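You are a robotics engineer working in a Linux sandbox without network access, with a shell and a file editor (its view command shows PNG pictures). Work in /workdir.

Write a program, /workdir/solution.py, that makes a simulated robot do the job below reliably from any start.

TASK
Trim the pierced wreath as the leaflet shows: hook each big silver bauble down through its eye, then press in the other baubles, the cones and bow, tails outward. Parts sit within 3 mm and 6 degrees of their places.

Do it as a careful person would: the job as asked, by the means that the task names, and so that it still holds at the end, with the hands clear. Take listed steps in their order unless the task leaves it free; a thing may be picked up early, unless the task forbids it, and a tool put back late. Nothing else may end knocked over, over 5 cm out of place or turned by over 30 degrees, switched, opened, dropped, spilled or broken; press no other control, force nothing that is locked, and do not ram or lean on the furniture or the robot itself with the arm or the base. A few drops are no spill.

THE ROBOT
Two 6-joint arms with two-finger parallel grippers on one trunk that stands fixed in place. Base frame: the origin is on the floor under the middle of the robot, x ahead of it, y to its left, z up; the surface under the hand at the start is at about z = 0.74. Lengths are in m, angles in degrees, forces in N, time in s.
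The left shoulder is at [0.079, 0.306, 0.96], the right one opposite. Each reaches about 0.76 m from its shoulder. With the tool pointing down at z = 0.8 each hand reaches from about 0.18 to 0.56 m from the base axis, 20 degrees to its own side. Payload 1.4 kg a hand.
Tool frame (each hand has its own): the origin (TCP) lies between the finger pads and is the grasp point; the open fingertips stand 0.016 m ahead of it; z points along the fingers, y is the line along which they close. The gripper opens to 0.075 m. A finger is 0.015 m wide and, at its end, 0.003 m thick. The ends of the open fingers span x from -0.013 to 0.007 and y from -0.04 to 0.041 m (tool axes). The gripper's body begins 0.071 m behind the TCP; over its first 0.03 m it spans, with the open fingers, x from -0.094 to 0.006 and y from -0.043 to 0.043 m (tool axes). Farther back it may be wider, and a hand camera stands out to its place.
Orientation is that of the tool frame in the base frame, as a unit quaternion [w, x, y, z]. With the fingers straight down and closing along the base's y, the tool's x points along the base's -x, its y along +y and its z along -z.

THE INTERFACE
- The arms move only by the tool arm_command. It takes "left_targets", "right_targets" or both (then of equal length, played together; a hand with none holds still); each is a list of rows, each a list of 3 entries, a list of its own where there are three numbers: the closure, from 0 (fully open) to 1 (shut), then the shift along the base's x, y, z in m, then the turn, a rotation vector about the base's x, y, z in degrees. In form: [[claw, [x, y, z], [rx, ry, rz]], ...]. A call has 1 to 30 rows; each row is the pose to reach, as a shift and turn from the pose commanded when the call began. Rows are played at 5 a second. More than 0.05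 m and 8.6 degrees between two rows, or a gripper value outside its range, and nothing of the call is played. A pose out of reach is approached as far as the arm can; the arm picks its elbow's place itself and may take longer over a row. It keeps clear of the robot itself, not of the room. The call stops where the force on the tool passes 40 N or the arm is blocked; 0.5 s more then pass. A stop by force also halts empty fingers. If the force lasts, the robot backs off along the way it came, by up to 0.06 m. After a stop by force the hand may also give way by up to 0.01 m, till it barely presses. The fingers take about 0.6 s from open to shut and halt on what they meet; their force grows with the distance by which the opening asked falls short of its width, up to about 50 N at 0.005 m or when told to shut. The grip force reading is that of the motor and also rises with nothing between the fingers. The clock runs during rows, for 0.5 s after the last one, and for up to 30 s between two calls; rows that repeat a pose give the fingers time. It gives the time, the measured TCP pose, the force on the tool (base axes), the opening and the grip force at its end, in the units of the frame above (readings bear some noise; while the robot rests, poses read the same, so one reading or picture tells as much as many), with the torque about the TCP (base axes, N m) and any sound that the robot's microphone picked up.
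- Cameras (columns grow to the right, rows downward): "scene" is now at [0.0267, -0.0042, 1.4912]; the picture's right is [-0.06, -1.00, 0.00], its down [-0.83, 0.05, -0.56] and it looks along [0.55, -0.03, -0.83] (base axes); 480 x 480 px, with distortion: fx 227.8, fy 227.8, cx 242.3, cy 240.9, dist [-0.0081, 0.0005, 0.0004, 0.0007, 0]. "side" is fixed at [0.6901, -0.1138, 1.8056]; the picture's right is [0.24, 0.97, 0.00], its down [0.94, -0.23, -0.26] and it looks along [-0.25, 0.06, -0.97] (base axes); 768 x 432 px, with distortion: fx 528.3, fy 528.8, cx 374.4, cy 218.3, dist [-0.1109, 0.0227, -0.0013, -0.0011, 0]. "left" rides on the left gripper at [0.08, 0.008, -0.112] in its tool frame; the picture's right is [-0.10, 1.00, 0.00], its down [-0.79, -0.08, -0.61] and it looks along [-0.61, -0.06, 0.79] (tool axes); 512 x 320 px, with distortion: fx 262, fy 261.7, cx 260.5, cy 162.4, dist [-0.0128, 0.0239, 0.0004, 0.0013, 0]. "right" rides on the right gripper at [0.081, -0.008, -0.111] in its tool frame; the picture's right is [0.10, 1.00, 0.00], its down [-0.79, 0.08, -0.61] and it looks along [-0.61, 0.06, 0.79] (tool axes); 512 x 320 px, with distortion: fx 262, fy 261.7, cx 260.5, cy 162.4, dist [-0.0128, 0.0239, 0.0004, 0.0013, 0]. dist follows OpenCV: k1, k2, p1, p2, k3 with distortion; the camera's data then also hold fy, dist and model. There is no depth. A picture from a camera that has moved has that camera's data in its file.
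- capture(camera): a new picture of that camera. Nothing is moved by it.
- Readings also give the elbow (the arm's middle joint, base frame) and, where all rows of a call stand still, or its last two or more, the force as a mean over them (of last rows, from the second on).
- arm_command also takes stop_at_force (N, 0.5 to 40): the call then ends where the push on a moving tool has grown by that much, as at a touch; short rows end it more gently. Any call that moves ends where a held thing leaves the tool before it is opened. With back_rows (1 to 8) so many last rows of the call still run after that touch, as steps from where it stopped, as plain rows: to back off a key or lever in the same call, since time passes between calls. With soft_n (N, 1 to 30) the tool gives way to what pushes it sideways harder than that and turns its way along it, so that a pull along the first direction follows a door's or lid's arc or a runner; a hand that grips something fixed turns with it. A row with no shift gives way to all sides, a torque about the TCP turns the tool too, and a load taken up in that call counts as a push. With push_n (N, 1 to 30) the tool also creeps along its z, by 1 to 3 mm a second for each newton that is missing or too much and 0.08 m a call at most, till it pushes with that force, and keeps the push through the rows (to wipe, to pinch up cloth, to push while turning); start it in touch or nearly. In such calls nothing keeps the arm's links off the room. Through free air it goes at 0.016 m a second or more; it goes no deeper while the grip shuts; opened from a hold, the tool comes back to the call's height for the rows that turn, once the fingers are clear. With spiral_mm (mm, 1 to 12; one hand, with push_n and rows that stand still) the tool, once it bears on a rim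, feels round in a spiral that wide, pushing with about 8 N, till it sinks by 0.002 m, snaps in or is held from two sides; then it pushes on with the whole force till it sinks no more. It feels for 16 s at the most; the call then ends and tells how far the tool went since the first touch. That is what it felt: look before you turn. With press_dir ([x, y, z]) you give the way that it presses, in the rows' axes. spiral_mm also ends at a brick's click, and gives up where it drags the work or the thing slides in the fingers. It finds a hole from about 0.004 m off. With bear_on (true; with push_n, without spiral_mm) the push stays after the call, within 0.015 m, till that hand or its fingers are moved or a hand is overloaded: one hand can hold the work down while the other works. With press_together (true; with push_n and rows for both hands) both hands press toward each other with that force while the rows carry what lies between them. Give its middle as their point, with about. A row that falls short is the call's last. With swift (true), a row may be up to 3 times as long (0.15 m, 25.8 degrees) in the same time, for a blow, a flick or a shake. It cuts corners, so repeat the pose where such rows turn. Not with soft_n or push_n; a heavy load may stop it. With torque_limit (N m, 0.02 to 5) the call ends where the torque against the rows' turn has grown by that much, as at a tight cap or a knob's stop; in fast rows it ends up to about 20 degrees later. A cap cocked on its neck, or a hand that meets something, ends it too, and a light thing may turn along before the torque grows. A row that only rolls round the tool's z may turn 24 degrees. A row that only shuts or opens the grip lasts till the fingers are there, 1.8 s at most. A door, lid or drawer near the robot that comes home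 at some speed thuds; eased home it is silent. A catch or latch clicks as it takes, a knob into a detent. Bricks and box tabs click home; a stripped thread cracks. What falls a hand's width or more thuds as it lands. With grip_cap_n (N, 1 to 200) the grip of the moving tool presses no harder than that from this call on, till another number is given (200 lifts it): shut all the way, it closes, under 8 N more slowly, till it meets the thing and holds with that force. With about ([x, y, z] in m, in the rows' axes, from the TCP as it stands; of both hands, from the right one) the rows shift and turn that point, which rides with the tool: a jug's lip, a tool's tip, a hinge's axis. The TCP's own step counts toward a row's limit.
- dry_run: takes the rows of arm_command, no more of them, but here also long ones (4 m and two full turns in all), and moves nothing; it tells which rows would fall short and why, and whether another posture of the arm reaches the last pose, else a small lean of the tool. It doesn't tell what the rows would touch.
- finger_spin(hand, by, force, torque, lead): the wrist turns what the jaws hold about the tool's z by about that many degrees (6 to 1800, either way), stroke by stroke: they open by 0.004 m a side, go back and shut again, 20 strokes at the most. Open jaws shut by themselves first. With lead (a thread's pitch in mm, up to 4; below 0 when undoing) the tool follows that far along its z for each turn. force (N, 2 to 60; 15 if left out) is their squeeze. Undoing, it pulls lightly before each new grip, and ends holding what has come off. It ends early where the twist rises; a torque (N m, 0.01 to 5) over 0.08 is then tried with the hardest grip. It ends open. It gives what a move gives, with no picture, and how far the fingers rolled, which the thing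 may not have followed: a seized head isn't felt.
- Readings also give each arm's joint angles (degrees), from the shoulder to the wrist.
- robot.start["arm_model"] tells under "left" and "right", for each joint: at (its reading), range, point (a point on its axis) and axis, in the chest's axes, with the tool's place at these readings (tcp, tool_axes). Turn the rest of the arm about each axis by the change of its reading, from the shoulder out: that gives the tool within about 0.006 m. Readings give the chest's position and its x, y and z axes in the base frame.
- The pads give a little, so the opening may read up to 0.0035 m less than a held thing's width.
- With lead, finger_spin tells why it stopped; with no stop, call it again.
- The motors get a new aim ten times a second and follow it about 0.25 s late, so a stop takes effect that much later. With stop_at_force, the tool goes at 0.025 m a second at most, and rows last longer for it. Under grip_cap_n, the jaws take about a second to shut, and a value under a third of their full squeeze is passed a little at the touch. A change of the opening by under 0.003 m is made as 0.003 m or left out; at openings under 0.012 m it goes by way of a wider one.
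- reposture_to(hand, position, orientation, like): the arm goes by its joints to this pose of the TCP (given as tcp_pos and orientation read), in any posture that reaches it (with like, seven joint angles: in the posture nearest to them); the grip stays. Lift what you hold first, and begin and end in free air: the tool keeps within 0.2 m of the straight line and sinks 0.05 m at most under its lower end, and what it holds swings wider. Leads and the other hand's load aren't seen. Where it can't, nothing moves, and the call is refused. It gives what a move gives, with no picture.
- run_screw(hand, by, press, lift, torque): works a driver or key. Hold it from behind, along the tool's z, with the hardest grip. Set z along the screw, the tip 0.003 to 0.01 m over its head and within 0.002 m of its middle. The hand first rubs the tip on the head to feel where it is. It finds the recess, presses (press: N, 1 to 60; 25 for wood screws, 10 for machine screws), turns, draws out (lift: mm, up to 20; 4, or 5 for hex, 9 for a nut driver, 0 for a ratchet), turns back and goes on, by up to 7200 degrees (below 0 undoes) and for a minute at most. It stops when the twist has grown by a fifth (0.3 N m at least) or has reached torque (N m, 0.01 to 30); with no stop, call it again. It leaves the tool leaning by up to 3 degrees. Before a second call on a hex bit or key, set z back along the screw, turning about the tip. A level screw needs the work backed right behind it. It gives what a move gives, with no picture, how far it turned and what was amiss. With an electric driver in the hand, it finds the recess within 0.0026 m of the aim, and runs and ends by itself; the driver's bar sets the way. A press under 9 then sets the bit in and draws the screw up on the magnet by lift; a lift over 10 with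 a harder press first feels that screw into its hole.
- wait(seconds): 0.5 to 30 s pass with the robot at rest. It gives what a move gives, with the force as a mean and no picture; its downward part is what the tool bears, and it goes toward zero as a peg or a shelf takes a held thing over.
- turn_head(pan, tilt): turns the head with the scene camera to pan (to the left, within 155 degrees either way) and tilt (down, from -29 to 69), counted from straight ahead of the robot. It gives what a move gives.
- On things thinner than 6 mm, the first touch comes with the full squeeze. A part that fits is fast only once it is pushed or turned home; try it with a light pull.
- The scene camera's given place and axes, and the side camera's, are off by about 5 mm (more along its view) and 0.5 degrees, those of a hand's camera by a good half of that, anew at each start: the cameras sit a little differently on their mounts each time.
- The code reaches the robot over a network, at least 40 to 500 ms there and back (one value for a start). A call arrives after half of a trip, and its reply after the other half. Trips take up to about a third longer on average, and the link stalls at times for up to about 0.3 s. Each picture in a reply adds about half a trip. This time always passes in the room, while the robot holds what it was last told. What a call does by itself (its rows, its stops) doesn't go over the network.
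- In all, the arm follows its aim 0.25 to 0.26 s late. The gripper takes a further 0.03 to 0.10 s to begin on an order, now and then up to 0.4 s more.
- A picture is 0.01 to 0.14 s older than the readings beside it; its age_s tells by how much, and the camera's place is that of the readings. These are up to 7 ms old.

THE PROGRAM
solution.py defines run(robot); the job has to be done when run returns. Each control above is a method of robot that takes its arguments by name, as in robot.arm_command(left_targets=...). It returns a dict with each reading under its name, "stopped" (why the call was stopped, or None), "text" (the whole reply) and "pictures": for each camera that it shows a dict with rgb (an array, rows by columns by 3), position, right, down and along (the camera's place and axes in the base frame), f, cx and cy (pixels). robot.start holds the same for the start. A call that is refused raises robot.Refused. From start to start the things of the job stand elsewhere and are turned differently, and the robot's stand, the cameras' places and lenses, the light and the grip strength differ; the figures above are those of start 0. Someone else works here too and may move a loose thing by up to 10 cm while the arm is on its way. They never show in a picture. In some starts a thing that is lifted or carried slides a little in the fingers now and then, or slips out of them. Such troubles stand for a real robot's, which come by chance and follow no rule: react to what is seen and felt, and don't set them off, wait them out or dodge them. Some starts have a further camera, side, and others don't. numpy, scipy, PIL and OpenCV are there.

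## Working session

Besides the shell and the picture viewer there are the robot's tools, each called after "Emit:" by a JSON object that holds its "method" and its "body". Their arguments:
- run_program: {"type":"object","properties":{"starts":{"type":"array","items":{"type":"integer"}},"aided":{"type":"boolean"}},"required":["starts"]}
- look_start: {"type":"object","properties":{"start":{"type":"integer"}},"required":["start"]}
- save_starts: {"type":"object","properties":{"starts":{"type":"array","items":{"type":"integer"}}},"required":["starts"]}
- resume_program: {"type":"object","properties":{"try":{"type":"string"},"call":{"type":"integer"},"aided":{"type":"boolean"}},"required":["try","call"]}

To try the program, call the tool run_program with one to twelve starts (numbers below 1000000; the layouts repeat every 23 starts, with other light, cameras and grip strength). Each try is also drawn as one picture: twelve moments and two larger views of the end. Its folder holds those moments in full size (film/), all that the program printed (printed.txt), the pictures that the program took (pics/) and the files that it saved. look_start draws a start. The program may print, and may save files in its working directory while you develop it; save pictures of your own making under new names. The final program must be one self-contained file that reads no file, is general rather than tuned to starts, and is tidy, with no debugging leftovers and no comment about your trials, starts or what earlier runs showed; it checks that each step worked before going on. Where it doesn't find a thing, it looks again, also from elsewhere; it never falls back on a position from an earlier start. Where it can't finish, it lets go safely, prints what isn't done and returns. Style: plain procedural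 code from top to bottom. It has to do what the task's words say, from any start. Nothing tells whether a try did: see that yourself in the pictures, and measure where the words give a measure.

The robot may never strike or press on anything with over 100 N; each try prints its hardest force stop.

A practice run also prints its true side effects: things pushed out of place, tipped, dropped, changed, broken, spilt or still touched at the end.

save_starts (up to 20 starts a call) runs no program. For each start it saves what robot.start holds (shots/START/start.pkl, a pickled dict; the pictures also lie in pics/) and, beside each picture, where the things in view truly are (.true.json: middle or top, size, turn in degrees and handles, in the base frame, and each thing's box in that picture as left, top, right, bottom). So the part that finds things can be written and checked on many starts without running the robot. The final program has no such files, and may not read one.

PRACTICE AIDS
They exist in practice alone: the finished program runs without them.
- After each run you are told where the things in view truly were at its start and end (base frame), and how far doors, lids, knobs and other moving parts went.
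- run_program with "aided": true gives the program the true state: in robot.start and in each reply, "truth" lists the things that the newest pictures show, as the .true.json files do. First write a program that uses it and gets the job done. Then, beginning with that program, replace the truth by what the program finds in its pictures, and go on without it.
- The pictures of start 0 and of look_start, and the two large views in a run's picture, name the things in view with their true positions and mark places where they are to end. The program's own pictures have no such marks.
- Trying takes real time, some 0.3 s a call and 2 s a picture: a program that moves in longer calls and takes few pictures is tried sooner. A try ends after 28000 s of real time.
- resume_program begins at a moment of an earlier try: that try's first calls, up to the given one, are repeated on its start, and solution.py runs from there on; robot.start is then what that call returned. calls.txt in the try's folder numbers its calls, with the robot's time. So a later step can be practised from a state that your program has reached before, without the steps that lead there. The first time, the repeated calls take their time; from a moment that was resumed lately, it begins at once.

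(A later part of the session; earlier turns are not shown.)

View /workdir/v/a.png

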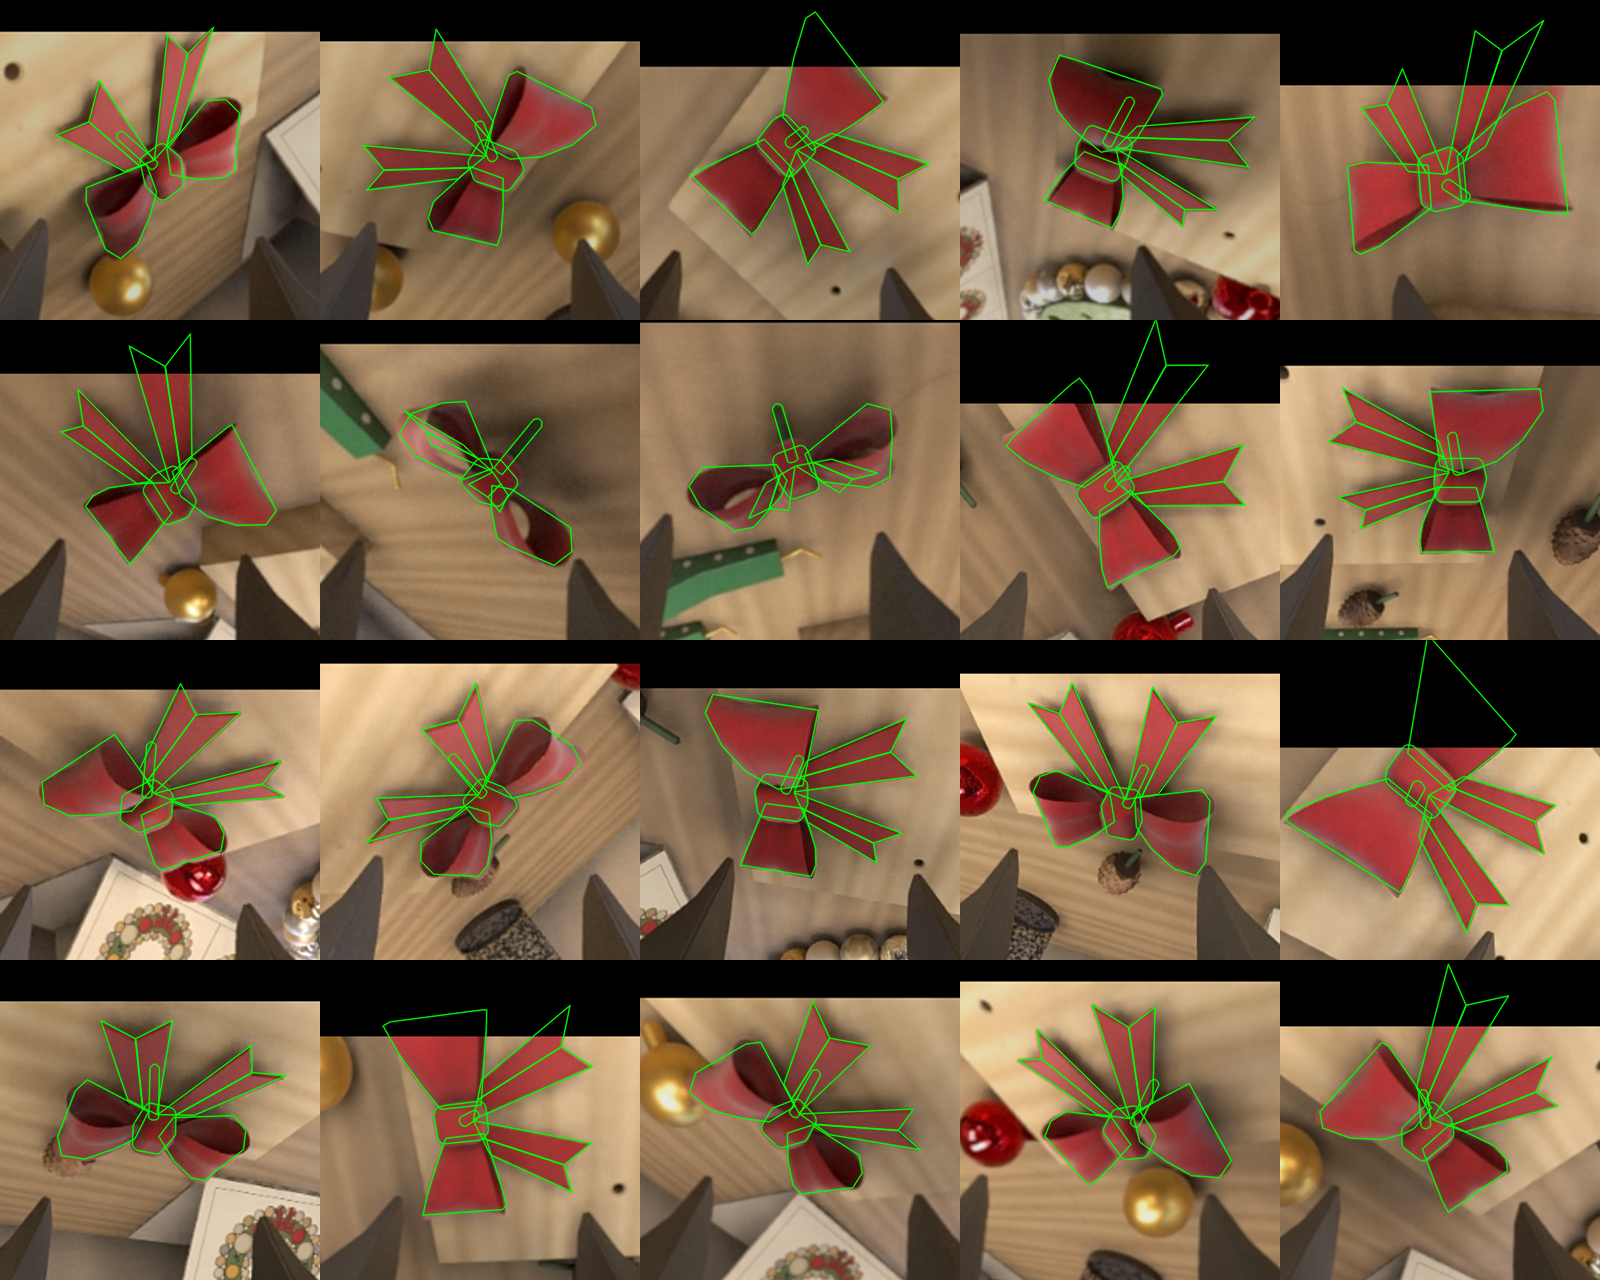

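```bash
cd /workdir && ls && wc -l src/*.py && cat src/a_base.py
```

```text
__pycache__
build.py
cal17.pkl
cal22.pkl
cal4.pkl
cal8.pkl
core.py
crops.py
cue.py
d2.py
dev.py
fr.py
gr.py
kin.py
lib.py
off.py
pics
rec.py
runs
shots
shp.py
solution.py
src
start0
summ.py
t1.py
t2.py
t3.py
t4.py
up.py
v
vis0.py
wm1.py
wm2.py
wm3.py
wm4.py
wm5.py
wm6.py
wreath_mean.npy
wviews.pkl
  420 src/a_base.py
  372 src/b_wreath.py
   70 src/c_room.py
  211 src/e_fit.py
 1073 total
"""Trim the pierced wreath as the leaflet shows.

The arms are first calibrated against the wreath's own hole pattern. Every part is then found
by fitting its shape to the edges in the hand cameras' pictures, carried to its place (set down
and taken anew on the way where one grip cannot do it), pressed home and checked.
Lengths are in metres, angles in radians and poses are 4x4 matrices in the base frame.
"""
import itertools
from types import SimpleNamespace as Record

import cv2
import numpy as np
from scipy.spatial.transform import Rotation

MM, DEG = 0.001, np.pi / 180
UP = np.array([0.0, 0.0, 1.0])
TABLE = 0.74
random = np.random.default_rng(0)
world = Record(robot=None, arms={}, wreath=None, boxes={}, clutter=np.zeros((0, 4)), parts=[], heard="",
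               floor=TABLE + 0.08)


class Trouble(Exception):
    """A step did not work out and has to be planned anew."""


# ---------------------------------------------------------------- poses

def pose(position=(0, 0, 0), rotation=np.eye(3)):
    position, rotation = np.asarray(position, float), np.asarray(rotation, float)
    T = np.zeros(np.broadcast_shapes(position.shape[:-1], rotation.shape[:-2]) + (4, 4))
    T[..., :3, :3], T[..., :3, 3], T[..., 3, 3] = rotation, position, 1
    return T


def turn(axis, angle):
    """A turn about the x, y or z axis (0, 1, 2)."""
    i, j = (axis + 1) % 3, (axis + 2) % 3
    T = np.zeros(np.shape(angle) + (4, 4)) + np.eye(4)
    T[..., i, i] = T[..., j, j] = np.cos(angle)
    T[..., j, i], T[..., i, j] = np.sin(angle), -np.sin(angle)
    return T


def rotation(vector):
    vector = np.array(vector, float)
    return Rotation.from_rotvec(vector.reshape(-1, 3)).as_matrix().reshape(vector.shape + (3,))


def inverse(T):
    R = np.swapaxes(T[..., :3, :3], -1, -2)
    return pose(-(R @ T[..., :3, 3:])[..., 0], R)


def nudged(T, step):
    """T shifted by step[:3] and turned about its own origin by step[3:], in the outer axes."""
    step = np.asarray(step, float)
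    return pose(T[..., :3, 3] + step[..., :3], rotation(step[..., 3:]) @ T[..., :3, :3])


def difference(A, B):
    """The step that nudges B to A."""
    R = A[..., :3, :3] @ np.swapaxes(B[..., :3, :3], -1, -2)
    spin = Rotation.from_matrix(R.reshape(-1, 3, 3)).as_rotvec().reshape(R.shape[:-1])
    return np.concatenate([A[..., :3, 3] - B[..., :3, 3], spin], -1)


def shifted(T, shift):
    return pose(shift) @ T


def carry(T, points):
    return points @ np.swapaxes(T[..., :3, :3], -1, -2) + T[..., None, :3, 3]


def norm(v):
    return np.sqrt((v * v).sum(-1))


def unit(v):
    return v / (norm(v)[..., None] + 1e-12)


def heading(v):
    return np.arctan2(v[..., 1], v[..., 0])


def polar(radius, angle, z=0.0):
    return np.stack(np.broadcast_arrays(radius * np.cos(angle), radius * np.sin(angle), z), -1)


# ---------------------------------------------------------------- the arms' geometry

LINKS = pose([[0, 0, 0], [0.02, 0, 0], [0, 0, 0.264], [0.245, 0, 0.06], [0, 0, -0.074], [0, 0, 0]])
AXES = (2, 1, 1, 1, 0, 2)
ZEROS = np.array([0, 0, -90, -90, 0, 0]) * DEG
FLANGE = turn(1, np.pi) @ pose([0.044, 0, 0.1663])
LIMITS = np.array([[-130, -80, 46, -87, -87, -117], [130, 115, 172, 87, 87, 117]]) * DEG
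MASSES = np.array([0, 1.47, 0.98, 0.47, 0.4, 0.75])
MASS_CENTRES = np.array([[0, 0, 0], [0, 0, 0.13], [0.125, 0, 0.05], [0, 0, -0.055], [0, 0, 0], [-0.02, 0, -0.07]])
STIFFNESS = np.array([80, 80, 80, 10, 10, 10.0])
MOUNTS = {"left": pose([0.0801, 0.0077, -0.111], rotation(np.array([-28.5, -31.47, 91.7]) * DEG)),
          "right": pose([0.0801, -0.0077, -0.1114], rotation(np.array([-30.6, -27.75, 81.1]) * DEG))}
OPENING = 0.075

# What the readings miss: joint zeros, sag under load, backlash, the arm's foot, the camera's mount.
ERROR_MEAN = np.r_[np.zeros(6), np.full(3, 0.3 * DEG), -0.2 * DEG, np.full(5, -0.07 * DEG), np.zeros(4), -0.7 * DEG,
                   np.zeros(7)]
ERROR_SPREAD = np.r_[np.array([1, 1, 1, 3, 3, 3]) * DEG, np.full(3, 0.2 * DEG), np.full(6, 0.07 * DEG),
                     np.array([6, 5, 4]) * MM, np.array([0.4, 0.5, 0.01]) * DEG, np.full(3, 2 * MM),
                     np.full(3, 0.3 * DEG)]


def chain(arm, q):
    """The frames of the six links."""
    T, frames = pose(arm.shoulder), []
    for j in range(6):
        T = T @ LINKS[j] @ turn(AXES[j], q[..., j] + ZEROS[j])
        frames.append(T)
    return np.stack(frames, -3)


def forward(arm, q):
    return chain(arm, q)[..., 5, :, :] @ FLANGE


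def backward(arm, T):
    """The joint angles of a tool pose, NaN where it is out of reach."""
    T = T @ inverse(FLANGE)
    wrist = T[..., :3, 3] - arm.shoulder
    swing = heading(wrist)
    M = turn(2, -swing) @ T
    pitch = np.arctan2(M[..., 0, 2], M[..., 2, 2])
    out = norm(wrist[..., :2]) - 0.02 + 0.074 * np.sin(pitch)
    up = wrist[..., 2] + 0.074 * np.cos(pitch)
    upper, fore = 0.264, np.hypot(0.245, 0.06)
    cosine = (out ** 2 + up ** 2 - upper ** 2 - fore ** 2) / (2 * upper * fore)
    bend = np.arccos(np.where(np.abs(cosine) < 1, cosine, np.nan))
    shoulder = np.arctan2(out, up) - np.arctan2(fore * np.sin(bend), upper + fore * cosine)
    elbow = bend + np.arctan2(0.06, 0.245)
    return np.stack([swing, shoulder, elbow, pitch + np.pi - shoulder - elbow,
                     np.arcsin(np.clip(-M[..., 1, 2], -1, 1)), np.arctan2(M[..., 1, 0], M[..., 1, 1])], -1)


def joint_axes(frames):
    return np.stack([frames[..., j, :3, AXES[j]] for j in range(6)], -2)


def jacobian(arm, q, point):
    frames = chain(arm, q)
    axes = joint_axes(frames)
    columns = np.concatenate([np.cross(axes, point[..., None, :] - frames[..., :3, 3]), axes], -1)
    return np.swapaxes(columns, -1, -2)


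def weight_torque(arm, q):
    frames = chain(arm, q)
    centres = carry(frames, MASS_CENTRES[:, None])[..., 0, :]
    moment = np.cumsum((MASSES[:, None] * centres)[..., ::-1, :], -2)[..., ::-1, :]
    moment = moment - np.cumsum(MASSES[::-1])[::-1, None] * frames[..., :3, 3]
    return (np.cross(moment, -9.81 * UP) * joint_axes(frames)).sum(-1)


def joint_error(arm, q, lean, errors):
    sag = np.zeros(np.broadcast_shapes(q.shape, errors.shape[:-1] + (6,)))
    sag[..., 1:4] = errors[..., 6:9] * weight_torque(arm, q)[..., 1:4] / [6, 5, 1]
    return errors[..., :6] + sag + errors[..., 9:15] * lean


def foot_error(arm, errors):
    step = errors[..., 15:21] + errors[..., 3:4] * [0.22, 0, 0, 0, 0, 0]
    return nudged(pose(arm.shoulder), step) @ pose(-arm.shoulder)


def true_tool(arm, q, lean=0.0, errors=None):
    """Where the tool truly is at the joint readings q; lean is the side on which the backlash lies."""
    errors = arm.errors if errors is None else errors
    return foot_error(arm, errors) @ forward(arm, q + joint_error(arm, q, lean, errors))


def mount(arm, errors=None):
    return nudged(MOUNTS[arm.name], (arm.errors if errors is None else errors)[..., 21:])


def joints_for(arm, T, lean=0.0):
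    """The joint readings at which the tool truly is at T."""
    q = backward(arm, inverse(foot_error(arm, arm.errors)) @ T)
    return q - joint_error(arm, q, lean, arm.errors)


def joint_room(q):
    """The least distance to a joint's limit; negative where q cannot be reached."""
    return np.nan_to_num(np.minimum(q - LIMITS[0], LIMITS[1] - q).min(-1), nan=-1.0)


# ---------------------------------------------------------------- keeping clear of things

FINGER_Z = np.array([-60, -51, -48, -42, -31, -20, -10, -2, 4, 9, 13, 16]) * MM
FINGER_FRONT = np.array([-96, -96, -80, -65, -50, -40, -30, -22.5, -17, -12.5, -9.5, -7]) * MM
FINGER_THICKNESS = np.array([23, 23, 21, 19, 14.5, 10.5, 7, 5.3, 4.3, 3.6, 3, 2.6]) * MM
FINGER_BACK = 7.5 * MM
FINGER_POINTS = np.array([[x, y, z, max(0, -z) / 15]
                          for z, front, thickness in zip(FINGER_Z, FINGER_FRONT, FINGER_THICKNESS)
                          for x in np.linspace(front, FINGER_BACK, 4 if z > 0 else 6) for y in (0, thickness)])
BODY_POINTS = np.array([[x, y, -70, 15] for x in np.linspace(-87, -3, 6) for y in np.linspace(-33, 33, 5)]
                       + [[-44, 0, z, 36] for z in (-110, -140, -170)] + [[x, 0, -125, 12] for x in (5, 25, 45, 65)]
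                       + [[86, y, -120, 20] for y in (-8, 8)]) * MM
LINK_POINTS = [(2, [0, 0, 0], 0.055), (2, [0.07, 0, 0.055], 0.05), (2, [0.16, 0, 0.06], 0.045),
               (3, [0, 0, 0], 0.05), (3, [0.035, 0, -0.074], 0.04), (3, [0.065, 0, -0.074], 0.04)]
TRUNK = (pose([0.05, 0, 0.835]), np.array([0.127, 0.44, 0.03]))
MAST = (pose([-0.03, 0, 1.2]), np.array([0.09, 0.09, 0.4]))
WREATH_TOP = 0.7692


def hand_spheres(gap):
    """The gripper at an opening as spheres (x, y, z, radius) in the tool frame."""
    finger = FINGER_POINTS + [0, gap / 2, 0, 0]
    return np.vstack([finger, finger * [1, -1, 1, 1], BODY_POINTS])


def placed(T, spheres):
    centres = carry(T, spheres[:, :3])
    return np.concatenate([centres, np.broadcast_to(spheres[:, 3:], centres.shape[:-1] + (1,))], -1)


def arm_spheres(arm, q, gap, load=None):
    frames, tool = chain(arm, q), true_tool(arm, q)
    links = [placed(frames[..., j, :, :], np.array([[*centre, radius]])) for j, centre, radius in LINK_POINTS]
    held = [] if load is None else [placed(tool, load)]
    return np.concatenate(links + [placed(tool, hand_spheres(gap))] + held, -2)


def part_spheres(but=None):
    spheres = [placed(part.pose, part.shape.spheres) for part in world.parts if part is not but and not part.holder]
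    return np.vstack(spheres + [world.clutter])


def distance_to_spheres(points, spheres):
    low, high = points.min(0) - 0.03, points.max(0) + 0.03
    spheres = spheres[((spheres[:, :3] + spheres[:, 3:] > low) & (spheres[:, :3] - spheres[:, 3:] < high)).all(1)]
    if not len(spheres):
        return np.ones(len(points))
    squares = (points ** 2).sum(1)[:, None] + (spheres[:, :3] ** 2).sum(1) - 2 * points @ spheres[:, :3].T
    return (np.sqrt(np.abs(squares)) - spheres[:, 3]).min(1)


def distance_to_box(points, box):
    outside = np.abs((points - box[0][:3, 3]) @ box[0][:3, :3]) - box[1]
    return norm(np.maximum(outside, 0)) + np.minimum(outside.max(-1), 0)


def distance_to_wreath(points):
    radius = norm(points[..., :2] - world.wreath[:2, 3])
    side, above = np.abs(radius - 0.1135) - 0.04, points[..., 2] - WREATH_TOP + 0.014
    return np.hypot(np.maximum(side, 0), np.maximum(above, 0)) - 0.014


def distance_to_room(points, spheres):
    """How far points are from the fixed things, the wreath and the given spheres."""
    distance = np.min([distance_to_box(points, box) for box in (TRUNK, MAST, *world.boxes.values())], 0)
    low = points[:, 2] < TABLE + 0.2
    if low.any() and world.wreath is not None:
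        things = np.minimum(distance_to_wreath(points[low]), distance_to_spheres(points[low], spheres))
        distance[low] = np.minimum(distance[low], things)
    return distance


def distance_to_arm(points, arm):
    body = arm_spheres(arm, arm.q, arm.gap, load_spheres(arm))
    return distance_to_spheres(points, body[(body[:, 3] > 0.005) | (np.arange(len(body)) % 5 == 0)] + [0, 0, 0, 0.025])


def clearance(spheres, but=None, arm=None):
    """How far each set of spheres keeps from the table, the room and, for an arm's spheres, the other arm."""
    points = spheres[..., :3].reshape(-1, 3)
    distance = np.minimum(points[:, 2] - world.floor, distance_to_room(points, part_spheres(but)))
    if arm is not None:
        distance = np.minimum(distance, distance_to_arm(points, other_arm(arm)))
    return (distance.reshape(spheres.shape[:-1]) - spheres[..., 3]).min(-1)


def load_spheres(arm):
    held = [placed(part.in_hand, part.shape.spheres) for part in world.parts if part.holder is arm]
    return held[0] if held else None


def room_at(arm, q):
    return clearance(arm_spheres(arm, q, arm.gap, load_spheres(arm)), arm=arm)


# ---------------------------------------------------------------- moving

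def take_readings(reply):
    """Joint angles from the joint and tool readings together, which is finer than either."""
    for arm in world.arms.values():
        side = np.sign(arm.shoulder[1])
        read = np.array(reply[arm.name + "_joint angles"]) * DEG
        q = np.array([-side * read[0], read[1], read[3], read[4], side * (read[5] - np.pi / 2), side * read[6]])
        w, x, y, z = reply[arm.name + "_orientation"]
        tool = pose(reply[arm.name + "_tcp_pos"], Rotation.from_quat([x, y, z, w]).as_matrix())
        weights = np.repeat([1 / (0.1 * MM), 1 / (0.05 * DEG)], 3)
        A = np.vstack([jacobian(arm, q, tool[:3, 3]) * weights[:, None], np.eye(6) / (0.04 * DEG)])
        misfit = np.r_[difference(tool, forward(arm, q)) * weights, np.zeros(6)]
        arm.q = q + np.linalg.lstsq(A, misfit, rcond=None)[0]
        arm.gap, arm.grip_force = reply[arm.name + "_finger_gap"], reply[arm.name + "_grasp_force"]
        arm.force = np.array(reply[arm.name + "_wrist_force"])
    world.heard += " " + str(reply.get("heard", ""))


def friction_lag(arm, q, way):
    """How far the aim has to lead each joint for it to slide in the given way (+1 or -1)."""
    load = np.abs(weight_torque(arm, q))
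    band = ([0.2, 0.55, 0.35, 0.45, 0.6, 0.6] + load * [0, 0.1, 0.1, 0.25, 0.2, 0]) * DEG
    return arm.lag_bias + way * band * arm.lag_scale


def backlash(arm):
    return np.clip((arm.aim - arm.q - arm.lag_bias) / (friction_lag(arm, arm.q, 1) - arm.lag_bias), -1, 1)


def tool_of(arm):
    return true_tool(arm, arm.q, backlash(arm))


def play(arm, aims, **options):
    """Send joint aims as rows; the arm's aim is taken up anew where the call is cut short."""
    aims = np.array(aims)
    for first in range(0, len(aims), 30):
        steps = difference(forward(arm, aims[first:first + 30]), forward(arm, arm.aim))
        rows = [[arm.claw, step[:3].tolist(), (step[3:] / DEG).tolist()] for step in steps]
        reply = world.robot.arm_command(**{arm.name + "_targets": rows}, **options)
        take_readings(reply)
        arm.aim = aims[first:first + 30][-1]
        short = [key for key in reply if "out of reach" in key]
        if reply["stopped"] or short:
            arm.aim = arm.q.copy()
            raise Trouble(f"the {arm.name} arm stopped: {reply['stopped'] or reply[short[0]]}")


def ramp(arm, start, end, pace=1.0):
    """Evenly spaced joint angles from start to end, each within a row's reach of the one before."""
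    steps = np.diff(forward(arm, np.linspace(start, end, 9)), axis=0)
    length = max(norm(steps[:, :3, 3]).max() / 0.04, norm(steps[:, :3, :3].reshape(-1, 9)).max() / (10 * DEG))
    return list(np.linspace(start, end, int(8 * length / pace) + 2)[1:])


def follow(arm, waypoints, pace=1.0, rest=2):
    """Pass through joint waypoints, leading each joint by its friction."""
    aims, q, start = [arm.aim], arm.q, arm.q
    for goal in waypoints:
        moving = np.abs(goal - q) > 0.03 * DEG
        way = np.where(moving, np.sign(goal - q), arm.way)
        steady = (way == arm.way) & (np.abs(goal - start) < 3 * DEG)
        aim = np.where(steady, aims[-1] + (goal - q) * moving, goal + friction_lag(arm, goal, way))
        aims += ramp(arm, aims[-1], aim, pace)
        arm.way, slid, q = way, np.abs(goal - q) > 2 * DEG, goal
    play(arm, aims[1:] + aims[-1:] * rest)
    miss = np.clip(arm.aim - arm.q - friction_lag(arm, arm.q, arm.way), -0.5 * DEG, 0.5 * DEG) * slid
    arm.lag_bias = arm.lag_bias + 0.15 * miss
    arm.lag_scale = np.clip(arm.lag_scale + 0.15 * miss * arm.way / DEG, 0.5, 1.8)


def route(arm, goal):
    """Waypoints on which the arm and what it holds keep clear of everything."""
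    def length(a, b):
        return norm((b - a) * [1.5, 1.5, 1, 0.6, 0.6, 0.4])

    def free(i, j):
        if (i, j) not in checked:
            path = np.linspace(nodes[i], nodes[j], int(length(nodes[i], nodes[j]) / (2.5 * DEG)) + 3)
            wanted = np.minimum(np.minimum(ends[0] + length(arm.q, path) * 0.03, ends[1] + length(goal, path) * 0.03),
                                0.025)
            checked[i, j] = (room_at(arm, path) > wanted - 0.002).all()
        return checked[i, j]

    nodes, checked = [arm.q, goal], {}
    ends = np.minimum(room_at(arm, np.array(nodes)), 0.015)
    if free(0, 1):
        return [goal]
    for q in (arm.q, goal, (arm.q + goal) / 2):
        tool = true_tool(arm, q)
        nodes += [joints_for(arm, shifted(tool, rise * way)) for rise in (0.05, 0.11) for way in (UP, -tool[:3, 2])]
        nodes += [q - [0, lift * DEG, 0, 0, 0, 0] for lift in (12, 30)]
        nodes.append(np.r_[q[0], arm.park[1:4], 0, q[5]])
    usable = [i for i in range(2, len(nodes)) if joint_room(nodes[i]) > 0]
    paths = [(0, *via, 1) for count in (1, 2) for via in itertools.permutations(usable, count)]
    paths.sort(key=lambda path: sum(length(nodes[i], nodes[j]) + 0.05 for i, j in zip(path, path[1:])))
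    for path in paths:
        if all(free(i, j) for i, j in zip(path, path[1:])):
            return [nodes[i] for i in path[1:]]
    raise Trouble(f"no free way for the {arm.name} arm")


def travel(arm, goal):
    follow(arm, route(arm, goal))


def set_fingers(arm, gap, **options):
    arm.claw = float(np.clip(1 - gap / OPENING, 0, 1))
    play(arm, [arm.aim] * 4, **options)


def other_arm(arm):
    return world.arms["left" if arm.name == "right" else "right"]


def park(arm):
    if np.abs(arm.q - arm.park).max() > 5 * DEG:
        travel(arm, arm.park)


def start_arms():
    for name, side in (("left", 1), ("right", -1)):
        world.arms[name] = Record(name=name, shoulder=np.array([0.06, 0.3 * side, 0.96]), errors=ERROR_MEAN.copy(),
                                  park=np.array([55 * side, -12, 100, 75, 0, 0]) * DEG, claw=0.0, way=np.zeros(6),
                                  lag_bias=np.zeros(6), lag_scale=np.ones(6), gains=np.ones(3, np.float32))
    take_readings(world.robot.start)
    for arm in world.arms.values():
        arm.aim = arm.q.copy()
        make_view(world.robot.start["pictures"][arm.name], arm)
```

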